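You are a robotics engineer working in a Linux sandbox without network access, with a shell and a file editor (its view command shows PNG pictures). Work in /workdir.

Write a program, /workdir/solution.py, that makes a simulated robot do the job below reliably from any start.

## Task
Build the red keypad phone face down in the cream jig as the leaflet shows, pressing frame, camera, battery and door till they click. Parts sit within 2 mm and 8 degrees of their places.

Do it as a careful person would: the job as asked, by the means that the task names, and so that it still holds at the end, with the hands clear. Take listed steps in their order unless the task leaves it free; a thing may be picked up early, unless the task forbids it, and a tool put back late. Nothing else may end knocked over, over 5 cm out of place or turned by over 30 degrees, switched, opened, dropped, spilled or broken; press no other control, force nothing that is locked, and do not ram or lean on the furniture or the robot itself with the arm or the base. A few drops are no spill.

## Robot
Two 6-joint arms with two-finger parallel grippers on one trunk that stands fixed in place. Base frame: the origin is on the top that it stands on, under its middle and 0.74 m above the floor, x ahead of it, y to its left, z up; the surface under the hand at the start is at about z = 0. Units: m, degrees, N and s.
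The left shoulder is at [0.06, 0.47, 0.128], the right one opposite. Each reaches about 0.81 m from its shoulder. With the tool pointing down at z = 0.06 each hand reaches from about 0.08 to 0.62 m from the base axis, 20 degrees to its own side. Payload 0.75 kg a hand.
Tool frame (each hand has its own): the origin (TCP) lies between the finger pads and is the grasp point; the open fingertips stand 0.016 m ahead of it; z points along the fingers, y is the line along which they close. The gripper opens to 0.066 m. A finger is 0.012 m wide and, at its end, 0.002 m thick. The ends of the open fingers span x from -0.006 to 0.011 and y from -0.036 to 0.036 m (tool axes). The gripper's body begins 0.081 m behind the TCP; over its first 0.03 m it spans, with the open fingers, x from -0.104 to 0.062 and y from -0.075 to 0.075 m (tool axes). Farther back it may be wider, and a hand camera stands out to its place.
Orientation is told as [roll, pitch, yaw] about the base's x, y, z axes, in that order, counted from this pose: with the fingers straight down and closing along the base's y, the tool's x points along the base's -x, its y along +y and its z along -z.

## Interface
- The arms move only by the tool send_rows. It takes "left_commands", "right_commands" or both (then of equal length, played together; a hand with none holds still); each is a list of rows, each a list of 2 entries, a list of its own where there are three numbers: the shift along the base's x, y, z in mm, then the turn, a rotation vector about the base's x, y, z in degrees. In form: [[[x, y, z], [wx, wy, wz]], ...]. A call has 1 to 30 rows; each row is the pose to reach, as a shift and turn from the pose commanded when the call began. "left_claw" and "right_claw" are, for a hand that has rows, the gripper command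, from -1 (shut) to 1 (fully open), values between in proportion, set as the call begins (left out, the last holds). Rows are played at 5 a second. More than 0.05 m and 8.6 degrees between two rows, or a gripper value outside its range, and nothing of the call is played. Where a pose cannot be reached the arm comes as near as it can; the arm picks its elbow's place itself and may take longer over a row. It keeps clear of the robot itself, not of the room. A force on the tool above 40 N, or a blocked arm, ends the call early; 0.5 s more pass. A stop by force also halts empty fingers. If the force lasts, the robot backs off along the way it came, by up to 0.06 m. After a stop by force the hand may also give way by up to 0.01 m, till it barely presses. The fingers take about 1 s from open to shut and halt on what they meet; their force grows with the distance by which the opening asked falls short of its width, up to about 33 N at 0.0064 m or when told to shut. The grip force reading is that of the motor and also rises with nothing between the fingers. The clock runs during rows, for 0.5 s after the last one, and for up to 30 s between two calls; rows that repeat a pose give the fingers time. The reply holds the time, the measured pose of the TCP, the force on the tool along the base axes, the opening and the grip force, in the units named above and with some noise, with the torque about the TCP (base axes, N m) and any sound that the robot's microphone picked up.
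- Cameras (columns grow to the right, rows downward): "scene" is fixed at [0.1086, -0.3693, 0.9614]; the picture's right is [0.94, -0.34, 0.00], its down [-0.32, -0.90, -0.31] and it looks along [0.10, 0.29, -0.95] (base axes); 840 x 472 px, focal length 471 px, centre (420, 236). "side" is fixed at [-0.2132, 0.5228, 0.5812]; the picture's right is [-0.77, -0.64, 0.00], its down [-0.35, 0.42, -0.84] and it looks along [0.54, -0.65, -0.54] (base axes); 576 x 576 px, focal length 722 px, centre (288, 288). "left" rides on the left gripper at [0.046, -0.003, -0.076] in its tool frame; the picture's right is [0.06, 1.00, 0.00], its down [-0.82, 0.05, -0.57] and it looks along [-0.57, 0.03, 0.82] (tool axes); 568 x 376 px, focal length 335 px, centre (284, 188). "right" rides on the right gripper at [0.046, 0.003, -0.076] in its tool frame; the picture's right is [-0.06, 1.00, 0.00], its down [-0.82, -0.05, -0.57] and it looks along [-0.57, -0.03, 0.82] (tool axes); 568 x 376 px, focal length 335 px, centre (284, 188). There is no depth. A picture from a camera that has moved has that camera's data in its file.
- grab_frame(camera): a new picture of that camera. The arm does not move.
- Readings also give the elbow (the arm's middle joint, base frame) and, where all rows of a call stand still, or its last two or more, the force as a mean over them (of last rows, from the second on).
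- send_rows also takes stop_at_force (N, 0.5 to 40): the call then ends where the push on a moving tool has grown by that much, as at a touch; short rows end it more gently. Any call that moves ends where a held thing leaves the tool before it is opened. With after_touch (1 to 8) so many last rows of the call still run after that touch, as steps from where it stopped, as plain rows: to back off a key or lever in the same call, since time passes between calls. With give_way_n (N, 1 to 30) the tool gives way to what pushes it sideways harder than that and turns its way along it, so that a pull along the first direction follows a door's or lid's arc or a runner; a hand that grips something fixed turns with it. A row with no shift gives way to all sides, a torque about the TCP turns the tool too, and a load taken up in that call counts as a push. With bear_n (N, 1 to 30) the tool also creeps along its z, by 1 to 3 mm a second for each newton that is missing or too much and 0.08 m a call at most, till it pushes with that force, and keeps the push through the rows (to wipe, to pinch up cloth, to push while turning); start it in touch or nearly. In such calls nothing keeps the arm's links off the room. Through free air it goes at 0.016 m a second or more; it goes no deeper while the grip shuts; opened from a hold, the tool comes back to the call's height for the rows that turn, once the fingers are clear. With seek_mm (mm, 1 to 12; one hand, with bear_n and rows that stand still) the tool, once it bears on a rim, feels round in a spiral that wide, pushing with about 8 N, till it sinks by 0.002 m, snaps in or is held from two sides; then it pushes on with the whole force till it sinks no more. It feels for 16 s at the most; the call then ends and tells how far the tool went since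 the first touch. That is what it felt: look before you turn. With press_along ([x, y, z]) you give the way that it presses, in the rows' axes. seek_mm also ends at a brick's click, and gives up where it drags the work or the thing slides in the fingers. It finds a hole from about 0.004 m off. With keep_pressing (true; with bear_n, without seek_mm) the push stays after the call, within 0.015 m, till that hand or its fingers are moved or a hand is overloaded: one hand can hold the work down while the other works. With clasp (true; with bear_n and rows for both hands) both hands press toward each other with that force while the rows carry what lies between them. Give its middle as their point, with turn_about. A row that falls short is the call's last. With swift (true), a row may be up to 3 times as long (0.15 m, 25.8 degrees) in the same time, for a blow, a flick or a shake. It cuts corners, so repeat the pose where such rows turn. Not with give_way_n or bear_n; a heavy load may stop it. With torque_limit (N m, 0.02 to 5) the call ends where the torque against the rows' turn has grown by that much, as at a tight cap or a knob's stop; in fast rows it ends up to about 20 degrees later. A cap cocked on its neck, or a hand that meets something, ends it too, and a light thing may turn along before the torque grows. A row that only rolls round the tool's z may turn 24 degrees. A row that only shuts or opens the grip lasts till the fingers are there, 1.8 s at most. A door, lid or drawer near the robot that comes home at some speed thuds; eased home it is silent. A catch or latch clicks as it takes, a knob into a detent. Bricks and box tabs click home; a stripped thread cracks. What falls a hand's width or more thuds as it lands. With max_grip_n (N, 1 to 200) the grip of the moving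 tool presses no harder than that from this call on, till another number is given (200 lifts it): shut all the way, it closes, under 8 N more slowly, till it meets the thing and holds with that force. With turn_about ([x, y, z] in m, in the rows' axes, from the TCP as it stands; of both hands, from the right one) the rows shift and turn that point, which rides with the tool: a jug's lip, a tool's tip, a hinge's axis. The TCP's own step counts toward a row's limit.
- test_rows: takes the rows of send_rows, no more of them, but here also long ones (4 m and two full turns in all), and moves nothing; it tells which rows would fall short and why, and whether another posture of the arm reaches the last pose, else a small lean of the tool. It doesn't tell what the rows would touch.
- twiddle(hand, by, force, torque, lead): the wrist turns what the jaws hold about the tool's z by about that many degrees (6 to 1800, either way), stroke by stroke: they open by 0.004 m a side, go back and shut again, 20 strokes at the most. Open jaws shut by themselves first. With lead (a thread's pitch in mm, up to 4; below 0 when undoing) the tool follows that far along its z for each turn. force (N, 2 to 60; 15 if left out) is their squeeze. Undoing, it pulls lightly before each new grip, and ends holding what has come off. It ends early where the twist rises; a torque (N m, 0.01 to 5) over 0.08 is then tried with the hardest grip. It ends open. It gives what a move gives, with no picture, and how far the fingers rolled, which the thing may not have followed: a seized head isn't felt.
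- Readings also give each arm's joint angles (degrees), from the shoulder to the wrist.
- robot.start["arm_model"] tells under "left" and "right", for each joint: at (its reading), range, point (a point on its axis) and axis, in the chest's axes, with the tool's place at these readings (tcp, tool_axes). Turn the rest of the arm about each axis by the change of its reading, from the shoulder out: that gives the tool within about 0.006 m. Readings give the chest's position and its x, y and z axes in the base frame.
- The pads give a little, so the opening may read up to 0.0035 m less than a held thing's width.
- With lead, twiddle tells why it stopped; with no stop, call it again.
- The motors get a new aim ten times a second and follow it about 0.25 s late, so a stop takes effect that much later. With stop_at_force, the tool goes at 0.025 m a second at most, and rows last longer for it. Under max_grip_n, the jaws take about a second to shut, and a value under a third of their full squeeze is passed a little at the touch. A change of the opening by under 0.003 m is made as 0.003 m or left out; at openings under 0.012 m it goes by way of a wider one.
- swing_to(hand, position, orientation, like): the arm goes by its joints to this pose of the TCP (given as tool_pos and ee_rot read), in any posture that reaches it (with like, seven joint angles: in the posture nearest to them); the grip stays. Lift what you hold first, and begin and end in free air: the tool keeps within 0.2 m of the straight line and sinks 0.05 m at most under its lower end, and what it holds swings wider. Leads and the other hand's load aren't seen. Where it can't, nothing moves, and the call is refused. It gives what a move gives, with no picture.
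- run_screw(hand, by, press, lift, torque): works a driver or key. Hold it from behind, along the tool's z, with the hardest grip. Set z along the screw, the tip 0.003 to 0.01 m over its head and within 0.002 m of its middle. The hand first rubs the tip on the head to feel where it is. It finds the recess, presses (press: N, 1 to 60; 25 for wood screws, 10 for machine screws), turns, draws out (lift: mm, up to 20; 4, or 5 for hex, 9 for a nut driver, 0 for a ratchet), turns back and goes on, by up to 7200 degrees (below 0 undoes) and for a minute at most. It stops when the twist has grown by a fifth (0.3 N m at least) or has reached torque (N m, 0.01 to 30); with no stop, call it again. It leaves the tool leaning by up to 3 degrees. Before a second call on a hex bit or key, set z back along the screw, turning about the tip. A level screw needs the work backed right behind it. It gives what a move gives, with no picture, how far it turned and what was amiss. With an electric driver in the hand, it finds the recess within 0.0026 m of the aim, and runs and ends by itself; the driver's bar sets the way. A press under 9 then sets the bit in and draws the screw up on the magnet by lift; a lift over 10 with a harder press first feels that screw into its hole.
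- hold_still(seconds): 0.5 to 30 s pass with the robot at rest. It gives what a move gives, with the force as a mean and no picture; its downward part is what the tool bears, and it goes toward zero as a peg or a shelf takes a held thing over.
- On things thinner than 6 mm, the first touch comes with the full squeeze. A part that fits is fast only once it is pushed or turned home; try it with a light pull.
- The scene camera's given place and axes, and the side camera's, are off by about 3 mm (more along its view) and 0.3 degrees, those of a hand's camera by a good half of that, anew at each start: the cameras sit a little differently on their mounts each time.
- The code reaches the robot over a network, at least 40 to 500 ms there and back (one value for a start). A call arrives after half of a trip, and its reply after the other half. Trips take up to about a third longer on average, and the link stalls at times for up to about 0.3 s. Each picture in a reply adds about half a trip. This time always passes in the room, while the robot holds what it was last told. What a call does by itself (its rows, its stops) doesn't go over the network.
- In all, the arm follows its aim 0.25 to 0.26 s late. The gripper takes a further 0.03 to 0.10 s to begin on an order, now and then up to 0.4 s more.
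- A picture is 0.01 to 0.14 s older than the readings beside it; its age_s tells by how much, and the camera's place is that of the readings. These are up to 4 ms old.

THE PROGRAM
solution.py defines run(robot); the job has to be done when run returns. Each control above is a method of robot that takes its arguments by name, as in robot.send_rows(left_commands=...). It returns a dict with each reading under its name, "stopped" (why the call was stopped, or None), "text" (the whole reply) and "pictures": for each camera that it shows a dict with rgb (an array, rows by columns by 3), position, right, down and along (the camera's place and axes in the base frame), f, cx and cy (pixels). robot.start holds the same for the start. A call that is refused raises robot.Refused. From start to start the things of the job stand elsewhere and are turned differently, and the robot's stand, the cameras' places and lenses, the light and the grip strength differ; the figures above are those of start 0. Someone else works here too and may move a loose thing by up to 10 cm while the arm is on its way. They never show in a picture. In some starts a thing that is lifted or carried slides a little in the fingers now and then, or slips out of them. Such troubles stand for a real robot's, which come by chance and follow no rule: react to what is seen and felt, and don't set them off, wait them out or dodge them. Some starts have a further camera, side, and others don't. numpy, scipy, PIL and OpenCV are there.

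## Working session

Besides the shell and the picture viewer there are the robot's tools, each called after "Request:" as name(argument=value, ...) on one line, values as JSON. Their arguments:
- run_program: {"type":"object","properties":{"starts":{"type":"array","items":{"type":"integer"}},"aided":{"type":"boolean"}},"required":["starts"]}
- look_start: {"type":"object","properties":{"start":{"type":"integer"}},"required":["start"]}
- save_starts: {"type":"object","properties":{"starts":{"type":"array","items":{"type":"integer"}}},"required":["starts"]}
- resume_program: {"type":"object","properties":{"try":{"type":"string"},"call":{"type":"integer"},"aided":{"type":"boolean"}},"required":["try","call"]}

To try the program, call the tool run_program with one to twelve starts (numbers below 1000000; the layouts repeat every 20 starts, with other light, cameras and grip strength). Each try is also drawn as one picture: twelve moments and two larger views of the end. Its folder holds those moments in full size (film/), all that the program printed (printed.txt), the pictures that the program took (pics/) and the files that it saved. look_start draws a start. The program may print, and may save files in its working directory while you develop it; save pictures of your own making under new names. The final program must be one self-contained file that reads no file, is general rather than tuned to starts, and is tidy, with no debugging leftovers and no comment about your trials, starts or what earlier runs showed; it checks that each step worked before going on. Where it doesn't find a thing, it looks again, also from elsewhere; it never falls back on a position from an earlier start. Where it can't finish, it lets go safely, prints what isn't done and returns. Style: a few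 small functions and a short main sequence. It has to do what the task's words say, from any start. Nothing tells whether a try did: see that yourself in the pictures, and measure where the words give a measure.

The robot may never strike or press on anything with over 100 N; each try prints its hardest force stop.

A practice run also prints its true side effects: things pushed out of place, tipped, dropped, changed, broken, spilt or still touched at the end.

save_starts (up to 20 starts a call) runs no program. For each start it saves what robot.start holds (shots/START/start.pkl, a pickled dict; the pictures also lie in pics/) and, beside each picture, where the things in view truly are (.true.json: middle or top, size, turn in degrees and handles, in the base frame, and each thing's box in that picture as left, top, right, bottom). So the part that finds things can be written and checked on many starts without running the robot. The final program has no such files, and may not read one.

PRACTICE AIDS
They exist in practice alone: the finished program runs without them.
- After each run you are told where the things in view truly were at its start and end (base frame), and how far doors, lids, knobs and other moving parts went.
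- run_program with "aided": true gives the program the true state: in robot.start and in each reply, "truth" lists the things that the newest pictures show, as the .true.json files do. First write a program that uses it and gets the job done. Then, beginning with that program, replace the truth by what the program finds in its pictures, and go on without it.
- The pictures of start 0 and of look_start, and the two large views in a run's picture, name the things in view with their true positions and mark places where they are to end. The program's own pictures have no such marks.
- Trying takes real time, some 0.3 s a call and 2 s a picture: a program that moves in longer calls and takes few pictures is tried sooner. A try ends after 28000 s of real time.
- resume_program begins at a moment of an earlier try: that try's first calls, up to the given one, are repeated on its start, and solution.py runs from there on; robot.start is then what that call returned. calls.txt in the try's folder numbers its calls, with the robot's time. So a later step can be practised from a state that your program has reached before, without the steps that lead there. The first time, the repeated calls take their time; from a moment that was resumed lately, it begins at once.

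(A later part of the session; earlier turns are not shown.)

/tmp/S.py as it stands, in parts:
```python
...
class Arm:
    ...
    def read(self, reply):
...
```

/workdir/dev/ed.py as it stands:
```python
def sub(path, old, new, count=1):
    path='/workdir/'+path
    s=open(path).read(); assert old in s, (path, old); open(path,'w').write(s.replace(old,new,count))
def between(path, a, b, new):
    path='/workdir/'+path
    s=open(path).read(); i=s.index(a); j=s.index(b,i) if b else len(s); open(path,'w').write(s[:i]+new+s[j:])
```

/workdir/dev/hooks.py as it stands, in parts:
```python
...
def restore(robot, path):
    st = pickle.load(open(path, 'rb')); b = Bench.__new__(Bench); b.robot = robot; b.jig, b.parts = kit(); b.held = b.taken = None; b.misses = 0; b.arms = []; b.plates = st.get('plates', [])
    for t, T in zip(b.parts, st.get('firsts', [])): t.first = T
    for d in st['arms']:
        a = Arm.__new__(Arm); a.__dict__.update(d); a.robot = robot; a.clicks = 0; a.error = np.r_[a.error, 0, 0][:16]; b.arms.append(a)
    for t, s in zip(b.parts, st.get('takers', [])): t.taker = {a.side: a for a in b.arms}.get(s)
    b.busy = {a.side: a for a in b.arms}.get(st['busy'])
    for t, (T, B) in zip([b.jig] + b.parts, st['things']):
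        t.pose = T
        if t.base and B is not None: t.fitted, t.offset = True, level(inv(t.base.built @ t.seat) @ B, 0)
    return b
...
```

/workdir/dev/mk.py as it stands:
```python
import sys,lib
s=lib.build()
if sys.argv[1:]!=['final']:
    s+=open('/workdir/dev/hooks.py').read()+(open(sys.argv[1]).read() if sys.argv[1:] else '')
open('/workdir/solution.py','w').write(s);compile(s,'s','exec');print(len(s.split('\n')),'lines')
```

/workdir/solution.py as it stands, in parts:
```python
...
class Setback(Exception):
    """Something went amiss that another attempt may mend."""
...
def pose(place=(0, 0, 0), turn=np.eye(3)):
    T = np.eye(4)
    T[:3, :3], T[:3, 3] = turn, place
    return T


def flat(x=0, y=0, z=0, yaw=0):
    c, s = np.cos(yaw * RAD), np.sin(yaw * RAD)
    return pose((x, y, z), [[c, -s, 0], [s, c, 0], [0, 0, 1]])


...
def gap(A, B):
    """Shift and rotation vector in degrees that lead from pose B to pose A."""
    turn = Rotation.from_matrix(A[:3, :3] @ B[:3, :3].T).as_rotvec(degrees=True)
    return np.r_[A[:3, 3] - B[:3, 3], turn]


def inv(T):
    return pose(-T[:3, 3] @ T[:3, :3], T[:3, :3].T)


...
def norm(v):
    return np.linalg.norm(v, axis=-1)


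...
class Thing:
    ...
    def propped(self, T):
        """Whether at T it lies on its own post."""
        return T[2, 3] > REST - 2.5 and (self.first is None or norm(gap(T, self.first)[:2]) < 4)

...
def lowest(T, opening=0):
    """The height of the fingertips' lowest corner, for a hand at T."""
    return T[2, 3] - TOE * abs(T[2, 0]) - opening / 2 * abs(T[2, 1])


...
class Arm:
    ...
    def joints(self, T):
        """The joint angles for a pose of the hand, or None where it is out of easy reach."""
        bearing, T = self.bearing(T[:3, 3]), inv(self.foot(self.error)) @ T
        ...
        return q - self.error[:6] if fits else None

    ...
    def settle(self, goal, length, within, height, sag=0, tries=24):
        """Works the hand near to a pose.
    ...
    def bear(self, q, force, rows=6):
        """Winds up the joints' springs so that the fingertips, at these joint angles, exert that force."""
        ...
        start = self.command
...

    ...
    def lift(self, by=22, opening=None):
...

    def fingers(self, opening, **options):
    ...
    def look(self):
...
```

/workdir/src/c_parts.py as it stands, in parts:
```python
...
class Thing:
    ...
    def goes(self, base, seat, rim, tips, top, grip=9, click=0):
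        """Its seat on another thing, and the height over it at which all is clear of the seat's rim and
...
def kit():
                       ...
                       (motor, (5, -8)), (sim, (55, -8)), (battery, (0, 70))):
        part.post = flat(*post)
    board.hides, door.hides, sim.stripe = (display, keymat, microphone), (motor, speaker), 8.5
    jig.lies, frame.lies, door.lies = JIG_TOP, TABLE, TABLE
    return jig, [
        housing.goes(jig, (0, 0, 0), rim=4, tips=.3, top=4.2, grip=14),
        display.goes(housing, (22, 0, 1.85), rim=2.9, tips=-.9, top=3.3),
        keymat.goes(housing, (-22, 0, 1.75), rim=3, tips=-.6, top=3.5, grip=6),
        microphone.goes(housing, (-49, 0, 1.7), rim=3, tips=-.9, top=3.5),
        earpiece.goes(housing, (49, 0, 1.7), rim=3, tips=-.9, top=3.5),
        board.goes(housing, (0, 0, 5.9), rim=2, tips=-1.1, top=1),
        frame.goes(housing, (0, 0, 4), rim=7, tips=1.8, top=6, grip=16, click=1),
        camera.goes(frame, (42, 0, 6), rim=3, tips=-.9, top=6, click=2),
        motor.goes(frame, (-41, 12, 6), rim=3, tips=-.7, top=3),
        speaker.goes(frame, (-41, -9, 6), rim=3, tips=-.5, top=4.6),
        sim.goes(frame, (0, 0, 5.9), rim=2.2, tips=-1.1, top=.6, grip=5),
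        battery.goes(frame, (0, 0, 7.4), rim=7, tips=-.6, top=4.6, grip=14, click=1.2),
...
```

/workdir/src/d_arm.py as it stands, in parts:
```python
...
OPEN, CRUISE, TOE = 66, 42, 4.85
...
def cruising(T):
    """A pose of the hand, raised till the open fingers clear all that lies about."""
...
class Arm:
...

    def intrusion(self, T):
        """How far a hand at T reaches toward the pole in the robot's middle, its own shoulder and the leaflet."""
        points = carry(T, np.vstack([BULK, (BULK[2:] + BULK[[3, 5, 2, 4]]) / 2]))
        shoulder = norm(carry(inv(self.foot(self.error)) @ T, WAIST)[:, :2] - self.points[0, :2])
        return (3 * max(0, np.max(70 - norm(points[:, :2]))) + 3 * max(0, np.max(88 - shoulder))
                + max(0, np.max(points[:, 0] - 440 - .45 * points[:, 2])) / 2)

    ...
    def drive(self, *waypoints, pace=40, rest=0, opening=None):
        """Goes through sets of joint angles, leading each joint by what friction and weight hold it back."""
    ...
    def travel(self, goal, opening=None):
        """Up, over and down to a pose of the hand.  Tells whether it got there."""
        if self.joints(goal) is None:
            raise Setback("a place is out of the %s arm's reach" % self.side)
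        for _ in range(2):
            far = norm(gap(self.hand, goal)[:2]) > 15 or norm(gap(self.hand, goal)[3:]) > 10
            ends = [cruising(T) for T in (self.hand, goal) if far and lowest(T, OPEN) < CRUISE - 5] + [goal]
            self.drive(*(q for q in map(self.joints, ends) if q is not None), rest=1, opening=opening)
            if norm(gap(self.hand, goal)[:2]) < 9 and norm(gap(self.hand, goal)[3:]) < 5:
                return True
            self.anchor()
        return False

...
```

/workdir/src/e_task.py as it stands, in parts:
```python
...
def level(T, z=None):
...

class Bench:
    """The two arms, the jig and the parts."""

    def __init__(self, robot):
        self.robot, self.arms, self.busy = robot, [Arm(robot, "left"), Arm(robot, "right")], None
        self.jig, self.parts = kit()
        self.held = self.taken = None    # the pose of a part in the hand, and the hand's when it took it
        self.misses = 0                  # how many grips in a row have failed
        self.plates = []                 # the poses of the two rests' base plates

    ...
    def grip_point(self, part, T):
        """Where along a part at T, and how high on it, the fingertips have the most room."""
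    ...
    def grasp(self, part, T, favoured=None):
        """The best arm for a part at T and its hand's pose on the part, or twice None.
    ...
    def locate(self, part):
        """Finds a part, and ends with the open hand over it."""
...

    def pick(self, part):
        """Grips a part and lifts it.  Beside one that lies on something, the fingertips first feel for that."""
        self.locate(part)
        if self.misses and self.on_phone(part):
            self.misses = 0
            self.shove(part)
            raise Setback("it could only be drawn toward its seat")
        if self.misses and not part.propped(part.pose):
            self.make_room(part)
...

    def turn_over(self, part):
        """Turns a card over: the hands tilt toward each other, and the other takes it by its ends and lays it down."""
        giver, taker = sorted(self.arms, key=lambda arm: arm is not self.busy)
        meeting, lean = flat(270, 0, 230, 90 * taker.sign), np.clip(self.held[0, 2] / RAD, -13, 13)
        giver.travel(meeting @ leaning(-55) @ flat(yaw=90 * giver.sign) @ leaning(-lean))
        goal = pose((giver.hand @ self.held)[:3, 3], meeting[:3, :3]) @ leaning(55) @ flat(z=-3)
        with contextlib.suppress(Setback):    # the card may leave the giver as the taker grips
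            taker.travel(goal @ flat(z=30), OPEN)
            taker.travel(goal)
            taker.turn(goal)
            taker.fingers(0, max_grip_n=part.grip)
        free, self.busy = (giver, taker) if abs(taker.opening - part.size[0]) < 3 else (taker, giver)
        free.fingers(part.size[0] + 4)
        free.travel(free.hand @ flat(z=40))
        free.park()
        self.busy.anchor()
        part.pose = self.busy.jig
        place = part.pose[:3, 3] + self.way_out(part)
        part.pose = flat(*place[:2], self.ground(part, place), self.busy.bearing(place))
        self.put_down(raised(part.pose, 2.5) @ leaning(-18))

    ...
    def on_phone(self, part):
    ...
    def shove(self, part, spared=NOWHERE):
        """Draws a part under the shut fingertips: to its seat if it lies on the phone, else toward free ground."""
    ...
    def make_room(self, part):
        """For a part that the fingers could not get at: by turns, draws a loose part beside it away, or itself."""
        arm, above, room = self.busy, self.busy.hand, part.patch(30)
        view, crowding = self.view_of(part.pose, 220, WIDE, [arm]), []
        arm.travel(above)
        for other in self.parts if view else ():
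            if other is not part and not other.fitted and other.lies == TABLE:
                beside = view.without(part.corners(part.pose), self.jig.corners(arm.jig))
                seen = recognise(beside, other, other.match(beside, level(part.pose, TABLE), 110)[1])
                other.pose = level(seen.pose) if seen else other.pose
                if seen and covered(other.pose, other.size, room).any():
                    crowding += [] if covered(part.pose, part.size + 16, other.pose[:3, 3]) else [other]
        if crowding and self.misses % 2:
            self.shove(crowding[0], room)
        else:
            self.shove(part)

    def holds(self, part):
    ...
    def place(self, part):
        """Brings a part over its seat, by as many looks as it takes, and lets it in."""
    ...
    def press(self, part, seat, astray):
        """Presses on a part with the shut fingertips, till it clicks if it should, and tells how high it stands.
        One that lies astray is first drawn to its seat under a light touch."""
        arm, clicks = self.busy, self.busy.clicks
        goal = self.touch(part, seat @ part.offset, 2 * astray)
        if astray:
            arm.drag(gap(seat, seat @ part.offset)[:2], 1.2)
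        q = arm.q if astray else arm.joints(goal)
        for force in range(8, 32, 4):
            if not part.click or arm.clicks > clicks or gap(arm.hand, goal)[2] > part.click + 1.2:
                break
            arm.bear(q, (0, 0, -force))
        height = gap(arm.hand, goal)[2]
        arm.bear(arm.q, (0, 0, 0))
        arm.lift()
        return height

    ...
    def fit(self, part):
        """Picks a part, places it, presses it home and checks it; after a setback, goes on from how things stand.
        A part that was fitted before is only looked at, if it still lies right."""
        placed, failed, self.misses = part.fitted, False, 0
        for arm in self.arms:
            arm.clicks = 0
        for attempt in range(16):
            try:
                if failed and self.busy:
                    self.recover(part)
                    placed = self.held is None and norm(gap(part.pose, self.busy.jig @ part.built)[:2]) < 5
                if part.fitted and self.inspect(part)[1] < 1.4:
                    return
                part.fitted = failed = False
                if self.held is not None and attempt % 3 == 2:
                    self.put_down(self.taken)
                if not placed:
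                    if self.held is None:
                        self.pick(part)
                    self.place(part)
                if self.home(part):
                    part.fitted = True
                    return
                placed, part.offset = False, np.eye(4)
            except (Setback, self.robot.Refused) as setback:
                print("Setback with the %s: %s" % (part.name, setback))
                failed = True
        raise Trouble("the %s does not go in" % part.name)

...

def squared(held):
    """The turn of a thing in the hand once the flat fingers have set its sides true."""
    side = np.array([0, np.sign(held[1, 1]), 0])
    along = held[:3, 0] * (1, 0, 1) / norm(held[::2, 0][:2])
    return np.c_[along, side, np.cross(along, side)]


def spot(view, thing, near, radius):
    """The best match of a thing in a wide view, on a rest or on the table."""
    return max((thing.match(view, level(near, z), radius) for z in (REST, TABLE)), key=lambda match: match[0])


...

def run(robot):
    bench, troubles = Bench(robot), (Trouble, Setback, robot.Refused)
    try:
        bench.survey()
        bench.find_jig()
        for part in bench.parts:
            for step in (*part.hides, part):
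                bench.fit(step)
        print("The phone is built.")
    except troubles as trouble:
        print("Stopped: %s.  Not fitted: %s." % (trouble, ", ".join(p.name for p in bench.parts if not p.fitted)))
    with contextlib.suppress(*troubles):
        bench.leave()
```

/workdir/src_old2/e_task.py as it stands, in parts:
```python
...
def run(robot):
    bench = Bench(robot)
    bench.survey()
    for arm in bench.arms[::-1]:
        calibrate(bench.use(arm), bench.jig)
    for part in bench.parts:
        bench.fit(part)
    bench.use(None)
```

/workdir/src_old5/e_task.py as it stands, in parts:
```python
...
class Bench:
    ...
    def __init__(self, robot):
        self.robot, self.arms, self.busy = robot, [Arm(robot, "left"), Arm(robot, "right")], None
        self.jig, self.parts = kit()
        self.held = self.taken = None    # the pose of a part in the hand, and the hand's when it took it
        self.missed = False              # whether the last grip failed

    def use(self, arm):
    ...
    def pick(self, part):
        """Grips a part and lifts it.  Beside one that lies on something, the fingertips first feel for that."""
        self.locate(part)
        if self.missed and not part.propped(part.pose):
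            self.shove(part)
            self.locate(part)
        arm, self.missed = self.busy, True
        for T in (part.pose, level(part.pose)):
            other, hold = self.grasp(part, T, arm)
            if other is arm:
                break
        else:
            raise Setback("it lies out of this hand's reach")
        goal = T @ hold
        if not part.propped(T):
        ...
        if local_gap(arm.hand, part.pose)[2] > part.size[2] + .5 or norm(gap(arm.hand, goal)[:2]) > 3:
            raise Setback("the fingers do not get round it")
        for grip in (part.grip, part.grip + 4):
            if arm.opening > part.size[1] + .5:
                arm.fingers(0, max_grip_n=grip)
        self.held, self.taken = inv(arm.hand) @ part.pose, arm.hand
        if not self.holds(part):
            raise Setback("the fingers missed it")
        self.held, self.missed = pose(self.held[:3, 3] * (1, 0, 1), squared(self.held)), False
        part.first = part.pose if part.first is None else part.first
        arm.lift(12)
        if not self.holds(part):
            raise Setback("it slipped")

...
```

```bash
cd /workdir/dev; cat > st3.py <<'E'
import glob,re,sys,collections,numpy as np
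np.set_printoptions(precision=2,suppress=True,linewidth=200)
D=collections.defaultdict(list)
num=lambda s:[np.array(x.split(),float) for x in re.findall(r'\[([^\]]*)\]',s)]
for f in sorted(glob.glob('../runs/0*/printed.txt')):
    run=f.split('/')[2]
    if int(run[:3])<41: continue
    seg=[]
    for l in open(f).read().split('\n'):
        if l.startswith('RECHECK'): seg=[];continue
        if l.startswith(('FIT','TROUBLE','Stopped')):
            name=' '.join(l.split()[3:]) if l.startswith('FIT') else 'microphone' if 'microphone' in l else '?'
            for i,x in enumerate(seg):
                if x.startswith(' inspect') and i and seg[i-1].startswith('   aim') and 'None' not in x:
                    a,b=num(seg[i-1]),num(x);last=num([y for y in seg if y.startswith(' inspect')][-1])
                    if len(a)<4 or len(b)<2: break
                    D[name].append((run,np.r_[a[0][[0,4]],a[1][:3],a[2][:2],b[0][:2],b[1][2],b[1][5],last[0][:2]]));break
            seg=[]
        else: seg.append(l)
for name,rows in D.items():
    A=np.array([r for _,r in rows]);print(name,len(A),'\n  cols holdx lean | aim x y z | base x y | first x y | z tilt | last x y\n  mean',A.mean(0),'\n  sd  ',A.std(0),'\n  min ',A.min(0),'\n  max ',A.max(0),' tilted',(A[:,10]>3).sum())
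if sys.argv[1:]:
    for run,r in sorted(D[sys.argv[1]],key=lambda r:r[1][2]): print(run.ljust(14),r)
E
python st3.py microphone
```

```text
front housing 70 
  cols holdx lean | aim x y z | base x y | first x y | z tilt | last x y
  mean [-0.21 -1.59 -0.01  0.01  4.51  0.    0.    0.01  0.02 12.    0.01 -0.05 -0.02] 
  sd   [2.04 4.55 0.19 0.15 1.05 0.   0.   0.29 0.15 0.   0.12 0.27 0.22] 
  min  [-15.53 -15.5   -0.4   -0.33   2.66   0.     0.    -1.8   -0.31  12.     0.    -0.43  -0.36] 
  max  [ 2.62  7.79  0.37  0.38  8.4   0.    0.    0.38  0.36 12.    1.    0.46  0.41]  tilted 0
display 69 
  cols holdx lean | aim x y z | base x y | first x y | z tilt | last x y
  mean [-0.09  0.35  0.04  0.04  4.35 -0.02 -0.13  0.09  0.03 12.81  0.36 -0.08 -0.09] 
  sd   [1.12 4.19 0.2  0.19 1.17 0.38 0.23 0.41 0.22 1.55 2.65 0.18 0.21] 
  min  [ -5.92 -13.76  -0.4   -0.37   2.54  -0.44  -0.37  -1.2   -0.41   0.     0.    -0.39  -0.49] 
  max  [ 3.74  9.44  0.38  0.34  8.82  0.95  0.42  1.88  0.93 13.   22.    0.3   0.32]  tilted 1
keymat 69 
  cols holdx lean | aim x y z | base x y | first x y | z tilt | last x y
  mean [ 0.05  0.54 -0.03  0.04  4.08 -0.38 -0.2   0.13  0.01 13.    0.    0.01 -0.05] 
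  sd   [1.64 3.44 0.18 0.16 0.98 0.36 0.22 0.24 0.16 0.   0.   0.18 0.17] 
  min  [-1.54 -8.45 -0.39 -0.31  2.44 -0.86 -0.4  -0.73 -0.3  13.    0.   -0.48 -0.4 ] 
  max  [12.15 11.56  0.38  0.36  8.27  0.5   0.45  0.65  0.39 13.    0.    0.46  0.35]  tilted 0
microphone 70 
  cols holdx lean | aim x y z | base x y | first x y | z tilt | last x y
  mean [-0.07 -3.59 -0.05 -0.01  3.85 -0.39 -0.22 -0.06  0.03 13.06  5.06  0.3  -0.07] 
  sd   [0.62 3.37 0.18 0.18 0.54 0.33 0.21 0.28 0.2  0.47 5.97 0.24 0.18] 
  min  [-1.59 -9.09 -0.39 -0.37  2.53 -0.8  -0.45 -0.96 -0.75 13.    0.   -0.19 -0.41] 
  max  [ 1.41  0.34  0.34  0.38  5.13  0.44  0.43  0.35  0.38 17.   15.    0.68  0.33]  tilted 31
earpiece 69 
  cols holdx lean | aim x y z | base x y | first x y | z tilt | last x y
  mean [-0.04 -0.05 -0.12  0.01  4.13  0.2  -0.28  0.19  0.03 13.    0.25  0.44 -0.12] 
  sd   [0.54 0.4  0.17 0.19 0.43 0.25 0.19 0.23 0.19 0.   2.03 0.22 0.21] 
  min  [-1.26 -3.1  -0.39 -0.36  3.21 -0.5  -0.54 -0.28 -0.41 13.    0.   -0.22 -0.4 ] 
  max  [ 1.16  0.38  0.31  0.38  5.12  0.46  0.35  0.72  0.54 13.   17.    0.77  0.47]  tilted 1
circuit board 68 
  cols holdx lean | aim x y z | base x y | first x y | z tilt | last x y
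  mean [ 0.45  0.1  -0.01  0.02  3.    0.27 -0.27 -0.45 -0.06 17.    0.   -0.52 -0.1 ] 
  sd   [1.17 5.99 0.18 0.15 1.14 0.19 0.19 0.62 0.1  0.   0.   0.82 0.13] 
  min  [ -0.8  -15.22  -0.4   -0.33   0.73  -0.39  -0.43  -1.39  -0.27  17.     0.    -1.76  -0.36] 
  max  [ 5.7  16.48  0.41  0.34  9.48  0.48  0.37  0.99  0.41 17.    0.    1.29  0.53]  tilted 0
middle frame 69 
  cols holdx lean | aim x y z | base x y | first x y | z tilt | last x y
  mean [ 0.08 -0.03 -0.02  0.01  6.73  0.27 -0.25  0.02 -0.   17.    0.   -0.02 -0.05] 
  sd   [0.73 5.83 0.19 0.14 1.   0.2  0.19 0.31 0.12 0.   0.   0.45 0.18] 
  min  [ -1.39 -20.61  -0.39  -0.33   3.43  -0.38  -0.4   -1.06  -0.38  17.     0.    -0.95  -0.55] 
  max  [ 1.75 20.84  0.4   0.34  8.02  0.5   0.42  0.9   0.23 17.    0.    1.03  0.64]  tilted 0
camera 63 
  cols holdx lean | aim x y z | base x y | first x y | z tilt | last x y
  mean [-0.05  0.97 -0.05  0.01  3.79  0.27 -0.27  0.28  0.03 23.    0.    0.03  0.02] 
  sd   [0.78 3.86 0.19 0.2  0.53 0.32 0.17 0.28 0.17 0.   0.   0.13 0.05] 
  min  [-2.12 -0.35 -0.39 -0.37  2.63 -0.43 -0.44 -0.36 -0.36 23.    0.   -0.2  -0.1 ] 
  max  [ 2.56 17.79  0.35  0.35  5.05  0.59  0.3   0.79  0.38 23.    0.    0.36  0.13]  tilted 0
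vibration motor 63 
  cols holdx lean | aim x y z | base x y | first x y | z tilt | last x y
  mean [ 0.04 -3.59  0.01  0.01  3.59  0.37 -0.3   0.01  0.07 21.03  0.    0.24 -0.1 ] 
  sd   [1.07 3.   0.2  0.19 0.6  0.14 0.14 0.22 0.22 0.25 0.   0.21 0.21] 
  min  [-6.49 -9.04 -0.39 -0.41  2.42 -0.13 -0.44 -0.43 -0.34 21.    0.   -0.39 -0.59] 
  max  [ 2.05  0.16  0.39  0.38  5.07  0.53  0.34  0.45  0.71 23.    0.    0.68  0.45]  tilted 0
loudspeaker 64 
  cols holdx lean | aim x y z | base x y | first x y | z tilt | last x y
  mean [-0.15 -2.76  0.    0.02  3.57  0.34 -0.31  0.15 -0.02 21.    0.    0.5  -0.15] 
  sd   [0.71 2.54 0.18 0.17 0.58 0.09 0.14 0.25 0.2  0.   0.   0.22 0.25] 
  min  [-1.47 -6.22 -0.39 -0.38  2.41 -0.08 -0.43 -0.36 -0.44 21.    0.   -0.45 -0.61] 
  max  [ 1.53  0.44  0.38  0.37  4.83  0.48  0.3   0.58  0.37 21.    0.    0.91  0.41]  tilted 0
battery 64 
  cols holdx lean | aim x y z | base x y | first x y | z tilt | last x y
  mean [-0.08 -0.67  0.03 -0.02  6.92  0.59 -0.3  -0.27 -0.03 24.    0.   -0.35 -0.  ] 
  sd   [3.1  2.77 0.21 0.17 1.9  0.1  0.16 0.17 0.13 0.   0.   0.08 0.04] 
  min  [-17.58 -14.92  -0.38  -0.29   1.63   0.24  -0.43  -0.69  -0.25  24.     0.    -0.55  -0.11] 
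  max  [16.54  0.54  0.37  0.31 10.12  0.75  0.28  0.01  0.29 24.    0.   -0.13  0.09]  tilted 0
battery door 64 
  cols holdx lean | aim x y z | base x y | first x y | z tilt | last x y
  mean [ 0.44  0.65 -0.02  0.01  6.53  0.57 -0.31 -0.34 -0.02 22.98  0.03 -0.39 -0.04] 
  sd   [0.74 6.97 0.18 0.17 1.18 0.12 0.14 0.79 0.16 0.12 0.25 0.59 0.17] 
  min  [ -1.25 -15.37  -0.4   -0.32   2.68   0.02  -0.43  -2.54  -0.34  22.     0.    -1.77  -0.52] 
  max  [ 2.99 15.17  0.35  0.35  7.95  0.72  0.33  1.34  0.43 23.    2.    1.31  0.65]  tilted 0
SIM card 65 
  cols holdx lean | aim x y z | base x y | first x y | z tilt | last x y
  mean [-0.3  -0.41 -0.02  0.05  3.12  0.52 -0.35 -0.26  0.07 21.    8.35  0.06 -0.06] 
  sd   [ 0.94  2.35  0.19  0.15  0.85  0.09  0.1   0.47  0.17  0.   37.54  0.23  0.22] 
  min  [-4.96 -7.39 -0.35 -0.24  1.56  0.2  -0.44 -2.47 -0.59 21.    0.   -0.64 -0.52] 
  max  [  1.6   13.55   0.42   0.35   6.59   0.63  -0.02   1.86   0.43  21.   180.     0.37   0.45]  tilted 3
? 1 
  cols holdx lean | aim x y z | base x y | first x y | z tilt | last x y
  mean [ 2.29 -0.5  -0.28  0.11  7.27  0.32  0.08  0.26  0.42 17.    3.    0.19 -0.39] 
  sd   [0. 0. 0. 0. 0. 0. 0. 0. 0. 0. 0. 0. 0.] 
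  min  [ 2.29 -0.5  -0.28  0.11  7.27  0.32  0.08  0.26  0.42 17.    3.    0.19 -0.39] 
  max  [ 2.29 -0.5  -0.28  0.11  7.27  0.32  0.08  0.26  0.42 17.    3.    0.19 -0.39]  tilted 0
059_start109   [ 0.77 -5.8  -0.39  0.19  3.41 -0.11 -0.32  0.06  0.15 13.    0.    0.36  0.05]
056_start83    [ 0.69 -0.24 -0.35 -0.19  5.02  0.39 -0.21 -0.19 -0.16 13.    0.   -0.03 -0.2 ]
056_start60    [ 0.22 -8.92 -0.33  0.07  3.41 -0.43 -0.17  0.09 -0.3  13.    0.    0.47  0.19]
059_start102   [-0.64 -2.87 -0.33  0.03  3.32 -0.25  0.28 -0.27  0.03 13.   11.    0.48 -0.32]
043_start15    [ 0.17 -5.76 -0.32 -0.23  3.11 -0.79 -0.38 -0.24 -0.13 13.    0.   -0.15 -0.25]
044_start31    [-0.41  0.32 -0.32 -0.1   4.52 -0.5   0.29 -0.24  0.11 13.   11.    0.02 -0.05]
056_start68    [-0.1   0.34 -0.31  0.31  4.09 -0.21 -0.35 -0.18  0.33 13.    9.    0.51 -0.22]
056_start65    [ 0.9  -5.88 -0.28 -0.13  3.95 -0.54 -0.31 -0.6   0.03 13.   15.    0.4  -0.01]
047_start58    [-0.06  0.07 -0.26 -0.01  3.96 -0.02 -0.24 -0.15  0.04 13.    8.    0.54 -0.24]
061_start114   [ 0.28 -8.92 -0.25  0.1   4.17 -0.51  0.11 -0.96 -0.75 17.    4.    0.    0.  ]
044_start39    [-0.74 -6.   -0.23 -0.21  4.78 -0.64 -0.36 -0.49 -0.11 13.   15.    0.17 -0.09]
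047_start62    [-0.14 -3.17 -0.23  0.18  2.53 -0.27 -0.37 -0.12  0.37 13.   11.    0.41  0.13]
059_start103   [-0.27 -0.12 -0.23  0.12  3.22  0.44  0.08 -0.38 -0.05 13.    8.    0.36  0.07]
056_start70    [ 0.2  -5.81 -0.22  0.15  4.14 -0.38  0.32 -0.83  0.38 13.   15.    0.07 -0.36]
056_start66    [ 0.61  0.16 -0.19  0.04  3.89 -0.59 -0.1   0.28  0.07 13.    0.    0.25 -0.09]
061_start115   [-0.27 -6.02 -0.19  0.05  3.77 -0.38 -0.45 -0.16  0.08 13.   13.    0.21  0.02]
059_start101   [ 0.07 -9.04 -0.18  0.36  4.72 -0.74 -0.34  0.22 -0.08 13.    0.    0.17 -0.07]
049_start45    [-0.05 -6.07 -0.16 -0.25  3.64 -0.8  -0.26 -0.32  0.13 13.   15.    0.34 -0.03]
059_start106   [ 0.61  0.26 -0.16  0.18  4.23 -0.57  0.    0.21 -0.02 13.    0.    0.19 -0.04]
061_start113   [ 0.29 -6.01 -0.16 -0.26  3.21 -0.64 -0.3  -0.79 -0.05 13.   15.    0.51 -0.11]
041_start8     [-0.5  -0.2  -0.15 -0.21  3.53  0.43 -0.04  0.28 -0.19 13.    0.    0.49 -0.17]
047_start56    [ 0.03  0.07 -0.15  0.05  4.   -0.57 -0.13  0.35  0.1  13.    0.    0.16  0.09]
061_start117   [ 0.06 -6.   -0.15  0.05  3.6  -0.32 -0.4   0.1  -0.19 13.    0.    0.3  -0.24]
041_start3     [-0.52  0.01 -0.14  0.24  3.59  0.34  0.37 -0.39  0.37 13.   11.    0.38  0.09]
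045_start42    [-0.47 -6.04 -0.13  0.09  3.57 -0.46 -0.37  0.05  0.1  13.   11.   -0.15  0.08]
045_start46    [ 0.1   0.12 -0.13  0.15  4.01 -0.66  0.2   0.06  0.33 13.    9.    0.61  0.12]
042_start3     [-0.74 -0.08 -0.12 -0.13  3.24  0.07 -0.37 -0.1  -0.21 13.    0.    0.42 -0.29]
045_start45    [ 0.5  -5.76 -0.12  0.11  3.93 -0.59 -0.31  0.08  0.35 13.   13.    0.43  0.22]
059_start105   [ 1.41 -5.86 -0.12  0.1   3.87 -0.72  0.12  0.08  0.29 13.   10.    0.66  0.29]
056_start71    [ 0.18  0.04 -0.11 -0.11  3.66 -0.69 -0.32  0.13  0.25 13.    0.    0.09  0.1 ]
059_start107   [-0.79 -2.88 -0.11  0.17  3.1  -0.55 -0.06  0.33  0.12 13.    0.    0.39  0.05]
043_start17    [ 0.08 -5.89 -0.1  -0.12  4.16 -0.66  0.11 -0.59  0.28 13.   15.    0.68 -0.21]
047_start50    [ 0.47 -2.7  -0.09  0.04  3.62 -0.52 -0.3  -0.13 -0.07 13.    9.    0.05 -0.24]
049_start50    [ 0.32 -5.88 -0.08 -0.12  3.53 -0.48 -0.32 -0.08  0.06 13.   12.    0.58 -0.19]
043_start11    [-0.16 -0.09 -0.07 -0.27  4.78 -0.62 -0.17 -0.1  -0.24 13.    0.   -0.08 -0.27]
047_start52    [-1.21 -0.26 -0.07  0.01  4.13 -0.08 -0.26  0.13 -0.   13.    0.    0.08  0.01]
047_start57    [ 0.01 -9.09 -0.07 -0.18  3.12 -0.35 -0.38 -0.06 -0.23 13.    8.    0.46 -0.15]
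043_start14    [ 0.11 -3.34 -0.06 -0.04  4.03 -0.72 -0.37  0.08  0.31 13.    0.    0.63  0.04]
059_start108   [-1.08 -0.05 -0.06  0.12  4.27  0.   -0.37 -0.06  0.23 13.    0.    0.05  0.2 ]
043_start10    [-0.78 -9.07 -0.04 -0.31  3.16 -0.53 -0.22 -0.13 -0.08 13.    8.    0.29 -0.41]
044_start22    [ 0.35 -3.12 -0.04  0.12  4.01  0.41 -0.34  0.07  0.07 13.    0.    0.07  0.05]
047_start49    [-0.66 -6.21 -0.04 -0.25  3.04 -0.23 -0.16  0.2  -0.08 13.    0.    0.57 -0.28]
047_start63    [-1.02 -0.22 -0.04 -0.3   3.31  0.32 -0.28 -0.12 -0.17 13.    0.    0.24 -0.26]
056_start64    [-0.29 -0.17 -0.04 -0.08  3.16 -0.29  0.43  0.09 -0.03 13.    0.    0.39 -0.17]
059_start100   [-1.31 -8.93 -0.03 -0.1   4.48 -0.33 -0.39  0.02  0.05 13.   11.    0.56 -0.09]
047_start54    [-0.11 -6.13 -0.02  0.22  3.64 -0.55 -0.29 -0.24  0.17 13.   12.   -0.13  0.13]
043_start13    [ 0.26 -5.96  0.02 -0.12  4.42 -0.51 -0.34 -0.03  0.12 13.   13.    0.12  0.05]
044_start33    [-0.87 -5.84  0.03  0.05  3.59 -0.58 -0.35 -0.14  0.06 13.   12.    0.28  0.04]
045_start53    [ 1.07 -5.73  0.03 -0.24  4.04 -0.54 -0.35  0.05 -0.22 13.    0.    0.15 -0.32]
056_start72    [ 1.    0.22  0.03 -0.03  3.39 -0.3  -0.34  0.09 -0.11 13.    0.    0.51 -0.01]
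045_start43    [-0.31  0.    0.04 -0.17  3.72 -0.19 -0.38  0.09 -0.21 13.    0.    0.45 -0.3 ]
045_start44    [-0.58  0.03  0.09  0.13  4.6  -0.69 -0.38 -0.01  0.21 13.    8.   -0.1   0.21]
047_start55    [-0.34 -8.83  0.09 -0.26  3.55 -0.65 -0.39  0.15 -0.13 13.    0.    0.01 -0.06]
047_start48    [-0.07 -0.16  0.1  -0.15  4.01 -0.29 -0.38 -0.51 -0.1  13.   15.    0.49  0.33]
059_start110   [ 1.02 -6.03  0.1  -0.22  4.14 -0.27 -0.21 -0.01 -0.03 13.    0.    0.3  -0.16]
056_start67    [-0.08 -3.16  0.13 -0.29  4.07 -0.65 -0.21  0.12 -0.25 13.    0.    0.32 -0.33]
061_start112   [-0.72 -0.19  0.13 -0.18  4.76 -0.67 -0.37 -0.   -0.1  13.    0.    0.02 -0.1 ]
047_start47    [ 0.26 -3.    0.14  0.    3.89 -0.75 -0.37  0.15  0.12 13.    0.    0.41  0.12]
045_start41    [-0.38 -6.21  0.15 -0.2   4.18 -0.46 -0.36  0.14 -0.42 13.    0.    0.3  -0.36]
045_start40    [-0.27 -9.01  0.16 -0.04  4.29 -0.38 -0.33  0.29 -0.08 13.    0.    0.57 -0.25]
056_start69    [ 0.12 -5.95  0.16  0.26  4.54 -0.54 -0.34  0.06  0.24 13.    0.    0.59 -0.  ]
042_start12    [ 0.4   0.15  0.2   0.11  2.59  0.19 -0.23  0.09  0.25 13.    0.    0.45  0.21]
043_start21    [ 0.18 -9.02  0.2   0.22  4.29 -0.58 -0.27  0.12  0.14 13.    0.    0.64 -0.13]
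049_start43    [ 1.33 -0.14  0.2   0.28  3.47  0.44 -0.41  0.23 -0.07 13.    0.    0.38 -0.24]
043_start19    [-1.59 -6.15  0.25 -0.08  3.55 -0.65 -0.35 -0.12  0.02 13.   12.    0.07 -0.07]
049_start46    [ 0.56  0.15  0.26  0.17  5.13 -0.45  0.05  0.1   0.13 13.    0.   -0.02 -0.04]
059_start111   [-0.36 -0.13  0.26  0.38  3.32 -0.57 -0.35 -0.05  0.17 13.    0.   -0.19  0.23]
061_start116   [-0.69 -0.1   0.27  0.11  3.91 -0.79 -0.3   0.24  0.11 13.    0.    0.65 -0.3 ]
059_start104   [-0.51  0.13  0.29 -0.37  3.79 -0.51 -0.37 -0.55  0.15 13.   15.    0.55 -0.18]
056_start61    [-0.68 -8.9   0.34 -0.02  4.32 -0.68 -0.31  0.22  0.14 13.    0.    0.61 -0.17]
```

```bash
cd /workdir/dev; python - <<'E'
from ed import *
sub('src/c_parts.py','microphone.goes(housing, (-49, 0, 1.7)','microphone.goes(housing, (-48.65, 0, 1.7)')
sub('src/e_task.py','''                    placed = self.held is None and norm(gap(part.pose, self.busy.jig @ part.built)[:2]) < 5
''','''                    loose = self.held is None and part.pose is not None
                    placed = loose and norm(gap(part.pose, self.busy.jig @ part.built)[:2]) < 5
''')
E
python mk.py final; awk 'length>120' ../solution.py; grep -n "#" ../solution.py | cut -c1-170; python - <<'E'
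import ast,re
s=open('/workdir/solution.py').read()
t=ast.parse(s)
names=set(n.name for n in ast.walk(t) if isinstance(n,(ast.FunctionDef,ast.ClassDef)))|set(x.id for n in t.body if isinstance(n,ast.Assign) for y in n.targets for x in ast.walk(y) if isinstance(x,ast.Name))
print([n for n in names if len(re.findall(r'\b'+n+r'\b',s))<2])
print(sorted(((n.end_lineno-n.lineno+1,n.name) for n in ast.walk(t) if isinstance(n,ast.FunctionDef)),reverse=True)[:10])
E
```

```text
1298 lines
22:# ---------------------------------------------------------------- poses
79:# ---------------------------------------------------------------- edges of things
80:# An edge sample is a row: point, height of the point when its side faces the camera,
81:# direction along the edge (counter-clockwise), and the colour change from inside to outside.
122:# ---------------------------------------------------------------- seeing
124:CLOSING = (6, 4, 3, 2, 1.5, 1.5)    # how many pixels off an edge is looked for, pass by pass
191:    bloom, slope = .8 * (inside - outside), np.c_[slope, np.cross(points, slope) * RAD]    # glare swells a face
290:# ---------------------------------------------------------------- the kit
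291:# A thing's origin is the middle of its underside (the jig's: of its top); x points to the phone's top end.
301:        self.marks = self.edges if self.long else np.vstack(edges[1:])    # edges that show against any ground
304:        self.base, self.fitted, self.offset = None, False, np.eye(4)      # the offset is its pose on its seat
305:        self.pose = self.first = None    # where it was last seen, and where it was first taken from
306:        self.looks = 0                   # how often it was looked for
307:        self.lies = REST                 # the height at which it is laid out
308:        self.post = None                 # its place on the small parts' rest
309:        self.hides = ()                  # the loose parts that it covers
310:        self.stripe = None               # how far from its middle a blue stripe marks its top
311:        self.taker = None                # the arm that first took it
423:# ---------------------------------------------------------------- an arm
424:# The hand's origin lies between the ends of the fingers.  With the fingers straight down its z is up,
425:# they close along its y, and its camera rides on the -x side.
430:SPRINGS = np.array([43, 265, 227, 10.4, 37, 10.4]) * RAD    # N m a degree
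431:# How far the command lies from a joint that turns down (row 0) or up (row 1), for its load.
714:# ---------------------------------------------------------------- finding things
770:        self.held = self.taken = None    # the pose of a part in the hand, and the hand's when it took it
771:        self.misses = 0                  # how many grips in a row have failed
772:        self.plates = []                 # the poses of the two rests' base plates
971:        with contextlib.suppress(Setback):    # the card may leave the giver as the taker grips
1125:        ray = gap(seen.pose, view.pose)[:3]    # the picture tells least along this
['run']
[(60, 'kit'), (43, 'pick'), (38, 'search'), (33, 'calibrate'), (29, 'fit'), (29, 'examine'), (27, 'trace'), (24, 'push'), (23, 'inspect'), (20, 'turn_over')]
```

```bash
cd /workdir/dev; python - <<'E'
from ed import *
between('src/e_task.py','    def pick(self, part):','    def turn_over(self, part):','''    def approach(self, part):
        """Finds a part.  After a failed grip, first draws it or its neighbour to a better place."""
        self.locate(part)
        if self.misses and self.on_phone(part):
            self.misses = 0
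            self.shove(part)
            raise Setback("it could only be drawn toward its seat")
        if self.misses and not part.propped(part.pose):
            self.make_room(part)
            self.locate(part)

    def straddle(self, part):
        """Lowers the fingers on both sides of a part.  Beside one that lies on something, they feel for that."""
        arm = self.busy
        for T in (part.pose, level(part.pose)):
            other, hold = self.grasp(part, T, arm)
            if other is arm:
                break
        else:
            raise Setback("it lies out of this hand's reach")
        goal = T @ hold
        if not part.propped(T):
            arm.fingers(part.size[1] + 7)
            arm.settle(goal @ flat(z=part.size[2] + 1 - hold[2, 3]), part.size[0], .8, 1)
        if part.propped(T) or self.grip_point(part, T)[1] > .5:
            arm.settle(goal, part.size[0], .8, .45, tries=24 if part.propped(T) else 8)
        else:
            arm.bear(arm.joints(goal), (0, 0, -2))
            arm.bear(arm.q, (0, 0, -.7), rows=3)
        if lowest(inv(part.pose) @ arm.hand) > part.size[2] + .5 or norm(gap(arm.hand, goal)[:2]) > 3:
            raise Setback("the fingers do not get round it")

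    def pick(self, part):
        """Grips a part and lifts it."""
        self.approach(part)
        arm, self.misses = self.busy, self.misses + 1
        overturned = part.taker and part.overturned(arm.look(), part.pose)
        self.straddle(part)
        for grip in (part.grip, part.grip + 4):
            if arm.opening > part.size[1] + .5:
                arm.fingers(0, max_grip_n=grip)
        self.held, self.taken = inv(arm.hand) @ part.pose, arm.hand
        if not self.holds(part):
            raise Setback("the fingers missed it")
        self.held, self.misses = pose(self.held[:3, 3] * (1, 0, 1), squared(self.held)), 0
        if not part.taker:
            part.first, part.taker = part.pose, arm
        arm.lift(12)
        if not self.holds(part):
            raise Setback("it slipped")
        if overturned:
            self.turn_over(part)
            raise Setback("it lay upside down")

''')
# move the vision helpers ahead of the bench, under their heading
p='/workdir/src/e_task.py';s=open(p).read()
i=s.index('def spot(view');j=s.index('def run(robot)');helpers=s[i:j];s=s[:i]+'# ---------------------------------------------------------------- the job\n\n'+s[j:]
i=s.index('def squared(held)');j=s.index('# ---------------------------------------------------------------- the job');sq=s[i:j];s=s[:i]+s[j:]
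s=s.replace('class Bench:\n',helpers+sq+'# ---------------------------------------------------------------- handling the parts\n\nclass Bench:\n')
open(p,'w').write(s)
E
grep -n "arm.bear(arm.joints" ../src/e_task.py; python mk.py final; sed -n '714,860p' ../solution.py; tail -22 ../solution.py
```

```text
306:            arm.bear(arm.joints(goal), (0, 0, -2))
362:        arm.bear(arm.joints(goal), (0, 0, -3))
1312 lines
# ---------------------------------------------------------------- finding things

MIDDLE = flat(290, -40, 0, -90)
NOWHERE = np.zeros((0, 3))
SPOTS = [flat(x, y) for x in (140, 270, 400) for y in range(-380, 300, 150)]
WIDE = [(0, 25), (0, 10), (0, -5), (40, 10), (-40, 10), (0, 45)]
OBLIQUE = [(0, -15), (90, 0, 25), (-90, 0, -25), (0, 40, 25), (0, 40, -25)]
JIG_VIEWS = [(180, 0, 0, 0), (150, 60, 0, 0), (150, -60, 0, 0), (220, 0, -22, 0), (170, 0, 0, 25),
             (170, 0, 0, -25), (150, 0, 22, 0), (140, 125, 5, 0), (140, -125, 5, 0), (135, 0, 0, 0)]


def level(T, z=None):
    return flat(T[0, 3], T[1, 3], T[2, 3] if z is None else z, heading(T))


def calibrate(arm, jig):
    """Learns the arm's and its camera's errors, and the jig's turn, from views of the jig and the fingers.
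    Tells whether the jig was seen well enough."""
    angles, jigs, tips = [], [], []
    spread = np.r_[[4] * 6, [2] * 3, [.25] * 3, .5, .5, 8, 8, .3, .02, .02, 2]
    arm.jig = jig.pose

    def predict(x):
        return [inv(arm.camera_at(q, x[:16])) @ jig.pose @ nudge((0, 0, *x[16:])) for q in angles] + \
               [inv(arm.mount @ nudge(x[6:12]))] * len(tips)

    for rank, stance in enumerate(JIG_VIEWS):
        goal = arm.vantage(arm.jig[:3, 3], *stance)
        if arm.joints(goal) is None or arm.intrusion(goal) or rank > 3 and not jigs:
            continue
        arm.travel(goal, OPEN)
        view = arm.look()
        tries = []
        for tilt in itertools.product((0, -4, 4), repeat=2):
            _, guess = search(view, jig.edges, arm.jig @ nudge((0, 0, 0, *tilt, 0)), 50, 24)
            tries.append(Sighting(view, jig.edges, guess, (9, 9, 9, 5, 5, 5), (9, 7, 5, 4, 3, 2, 1.5, 1.5)))
            if tries[-1].score > .85:
                break
        best = max(tries, key=lambda s: s.score)
        if best.score > .7 and best.shown > .4:
            angles.append(arm.q)
            jigs.append(best)
        tip = Sighting(view.bare, finger_edges(arm.opening), arm.hand, (3, 3, 3, .4, .4, .4), (12, 8, 5, 3, 2, 1.5))
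        tips += [tip] if tip.score > .7 else []
        if jigs:
            x = adjust(jigs + tips, predict, spread)
            arm.error, arm.jig = x[:16], jig.pose @ nudge((0, 0, *x[16:]))
    return len(jigs) >= 4


def spot(view, thing, near, radius):
    """The best match of a thing in a wide view, on a rest or on the table."""
    return max((thing.match(view, level(near, z), radius) for z in (REST, TABLE)), key=lambda match: match[0])


def merit(view, part, seen):
    """How well a sighting bears out a part's edges and its colour."""
    spots, shown = view.pixels(carry(seen.seen, part.spots)), min(1, seen.shown / (.5 if part.size[0] > 100 else .8))
    return seen.score * shown * likeness(view, spots[None], part.colour).mean()


def recognise(view, part, near):
    """The best sighting of a part close to a pose, level or leaning, or None."""
    def attempt(T, reach, turn, tilt, doubt):
        guess = part.match(view, T, reach, turn)[1]
        seen = Sighting(view, part.edges, guess, (3, 3, 2 + tilt / 2, tilt, tilt, 4), CLOSING)
        return max(best, (merit(view, part, seen) - doubt, seen), key=lambda pair: pair[0])

    best = -1, None
    best = attempt(near, 15, 30, 1, 0)
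    for z in (near[2, 3], REST, TABLE, 8, 24):
        if best[0] < .85:
            best = attempt(level(near, z), 45, 360, 1, .05)
    for step, reach, turn in ((24, 25, 360), (12, 10, 24)):
        around = level(near) if turn == 360 else best[1].pose
        for tilt in itertools.product((-step, 0, step), repeat=2):
            if best[0] < .8:
                best = attempt(around @ nudge((0, 0, 0, *tilt, 0)), reach, turn, 6, .05)
    return best[1] if best[0] >= .5 else None


def triangulate(part, views, sightings):
    """A part's pose as the second of two views has it, and the worse view's merit for that.
    The first view may be a little displaced, as the arm is not quite where it reads."""
    T = sightings[1].pose

    def predict(x):
        return inv(views[0].pose) @ flat(*x[6:]) @ T @ nudge(x), inv(views[1].pose) @ T @ nudge(x)

    for _ in range(2):
        x = adjust(sightings, predict, (20, 20, 20, 5, 5, 10, .6, .6, .6))
        poses = [view.pose @ seen for view, seen in zip(views, predict(x))]
        sightings = [Sighting(view, part.edges, guess, (.5, .5, .5, 1, 1, 1)) for view, guess in zip(views, poses)]
        T = poses[1]
    agree = norm(x[6:]) < 3.5 and all(norm(gap(seen.pose, guess)[:3]) < 1.2 for seen, guess in zip(sightings, poses))
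    return T, agree * min(merit(view, part, seen) for view, seen in zip(views, sightings))


def in_hand(view, part, guess):
    """A part's sighting between the fingers, where it may have slid along them or swung."""
    seen = Sighting(view, part.marks, guess, (1.5, .15, .3, .4, 1.5 if part.long else .2, .4), CLOSING)
    if seen.score < .8:
        spread, tilts = ((2, .2, 1.2, .5, 3, .6), range(-12, 13, 4)) if part.long else ((2, .2, .3, .4, .2, .4), [0])
        slid = max((Sighting(view, part.marks, guess @ nudge((x, 0, 0, 0, tilt, 0)), spread)
                    for x in range(-8, 9, 2) for tilt in tilts), key=lambda sighting: sighting.score)
        if slid.score > seen.score + .15:
            return slid
    return seen


def squared(held):
    """The turn of a thing in the hand once the flat fingers have set its sides true."""
    side = np.array([0, np.sign(held[1, 1]), 0])
    along = held[:3, 0] * (1, 0, 1) / norm(held[::2, 0][:2])
    return np.c_[along, side, np.cross(along, side)]


# ---------------------------------------------------------------- handling the parts

class Bench:
    """The two arms, the jig and the parts."""

    def __init__(self, robot):
        self.robot, self.arms, self.busy = robot, [Arm(robot, "left"), Arm(robot, "right")], None
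        self.jig, self.parts = kit()
        self.held = self.taken = None    # the pose of a part in the hand, and the hand's when it took it
        self.misses = 0                  # how many grips in a row have failed
        self.plates = []                 # the poses of the two rests' base plates

    def use(self, arm):
        """Lets one arm work at a time."""
        if self.busy not in (None, arm):
            self.busy.park()
        self.busy = arm
        return arm

    def overview(self):
        self.use(None)
        return View(self.robot.grab_frame(camera="scene")["pictures"]["scene"])

    def survey(self):
        """Gives the jig and the parts a first place from the scene camera."""
        for arm in self.arms:
            arm.park()
        view = self.overview()
        small = [part for part in self.parts if part.post is not None]
        score, rest = search(view, np.vstack([moved(p.edges, p.post) for p in small]), raised(MIDDLE, REST), 340)
    def leave(self):
        """Lets go of what is held and takes the hand out of the way."""
        if self.held is not None:
            self.put_down(self.taken)
        self.use(None)


# ---------------------------------------------------------------- the job

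def run(robot):
    bench, troubles = Bench(robot), (Trouble, Setback, robot.Refused)
    try:
        bench.survey()
        bench.find_jig()
        for part in bench.parts:
            for step in (*part.hides, part):
                bench.fit(step)
        print("The phone is built.")
    except troubles as trouble:
        print("Stopped: %s.  Not fitted: %s." % (trouble, ", ".join(p.name for p in bench.parts if not p.fitted)))
    with contextlib.suppress(*troubles):
        bench.leave()
```

```bash
cd /workdir/dev; python - <<'E'
from ed import *
sub('src/d_arm.py','''    def intrusion(self, T):
''','''    def reach(self, T):
        """The joint angles for a pose that the hand has to take."""
        q = self.joints(T)
        if q is None:
            raise Setback("a place is out of the %s arm's reach" % self.side)
        return q

    def intrusion(self, T):
''')
sub('src/d_arm.py','''        if self.joints(goal) is None:
            raise Setback("a place is out of the %s arm's reach" % self.side)
        for _ in range(2):
            far = norm(gap(self.hand, goal)[:2]) > 15 or norm(gap(self.hand, goal)[3:]) > 10
            ends = [cruising(T) for T in (self.hand, goal) if far and lowest(T, OPEN) < CRUISE - 5] + [goal]
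            self.drive(*(q for q in map(self.joints, ends) if q is not None), rest=1, opening=opening)
''','''        for _ in range(2):
            far = norm(gap(self.hand, goal)[:2]) > 15 or norm(gap(self.hand, goal)[3:]) > 10
            ends = [cruising(T) for T in (self.hand, goal) if far and lowest(T, OPEN) < CRUISE - 5]
            self.drive(*(q for q in map(self.joints, ends) if q is not None), self.reach(goal), rest=1, opening=opening)
''')
sub('src/e_task.py','arm.bear(arm.joints(goal), (0, 0, -2))','arm.bear(arm.reach(goal), (0, 0, -2))')
sub('src/e_task.py','arm.bear(arm.joints(goal), (0, 0, -3))','arm.bear(arm.reach(goal), (0, 0, -3))')
sub('src/e_task.py','q = arm.q if astray else arm.joints(goal)','q = arm.q if astray else arm.reach(goal)')
sub('src/e_task.py','''        if crowding and self.misses % 2:
''','''        part.shoves += 1
        if crowding and part.shoves % 2:
''')
sub('src/c_parts.py','''        self.looks = 0                   # how often it was looked for
''','''        self.looks = self.shoves = 0     # how often it was looked for, and room was made for it
''')
sub('src/e_task.py','''        self.misses = 0                  # how many grips in a row have failed
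''','''        self.missed = False              # whether the last grip failed
''')
sub('src/e_task.py','''        if self.misses and self.on_phone(part):
            self.misses = 0
''','''        if self.missed and self.on_phone(part):
            self.missed = False
''')
sub('src/e_task.py','if self.misses and not part.propped','if self.missed and not part.propped')
sub('src/e_task.py','arm, self.misses = self.busy, self.misses + 1','arm, self.missed = self.busy, True')
sub('src/e_task.py','self.held, self.misses = pose(self.held[:3, 3] * (1, 0, 1), squared(self.held)), 0','self.held, self.missed = pose(self.held[:3, 3] * (1, 0, 1), squared(self.held)), False')
sub('src/e_task.py','placed, failed, self.misses = part.fitted, False, 0','placed, failed, self.missed = part.fitted, False, False')
sub('src/e_task.py','''    bench, troubles = Bench(robot), (Trouble, Setback, robot.Refused)
''','''    bench = Bench(robot)
''')
sub('src/e_task.py','    except troubles as trouble:','    except Exception as trouble:')
sub('src/e_task.py','    with contextlib.suppress(*troubles):','    with contextlib.suppress(Setback, robot.Refused):')
sub('dev/hooks.py','b.misses = 0','b.missed = False')
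E
grep -n "misses" ../src/e_task.py; python mk.py final; awk 'length>120' ../solution.py; sed -n '/def fit/,/def leave/p' ../solution.py; cp ../solution.py ../dev/final_a.py
```

```text
1318 lines
    def fit(self, part):
        """Picks a part, places it, presses it home and checks it; after a setback, goes on from how things stand.
        A part that was fitted before is only looked at, if it still lies right."""
        placed, failed, self.missed = part.fitted, False, False
        for arm in self.arms:
            arm.clicks = 0
        for attempt in range(16):
            try:
                if failed and self.busy:
                    self.recover(part)
                    loose = self.held is None and part.pose is not None
                    placed = loose and norm(gap(part.pose, self.busy.jig @ part.built)[:2]) < 5
                if part.fitted and self.inspect(part)[1] < 1.4:
                    return
                part.fitted = failed = False
                if self.held is not None and attempt % 3 == 2:
                    self.put_down(self.taken)
                if not placed:
                    if self.held is None:
                        self.pick(part)
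                    self.place(part)
                if self.home(part):
                    part.fitted = True
                    return
                placed, part.offset = False, np.eye(4)
            except (Setback, self.robot.Refused) as setback:
                print("Setback with the %s: %s" % (part.name, setback))
                failed = True
        raise Trouble("the %s does not go in" % part.name)

    def leave(self):
```

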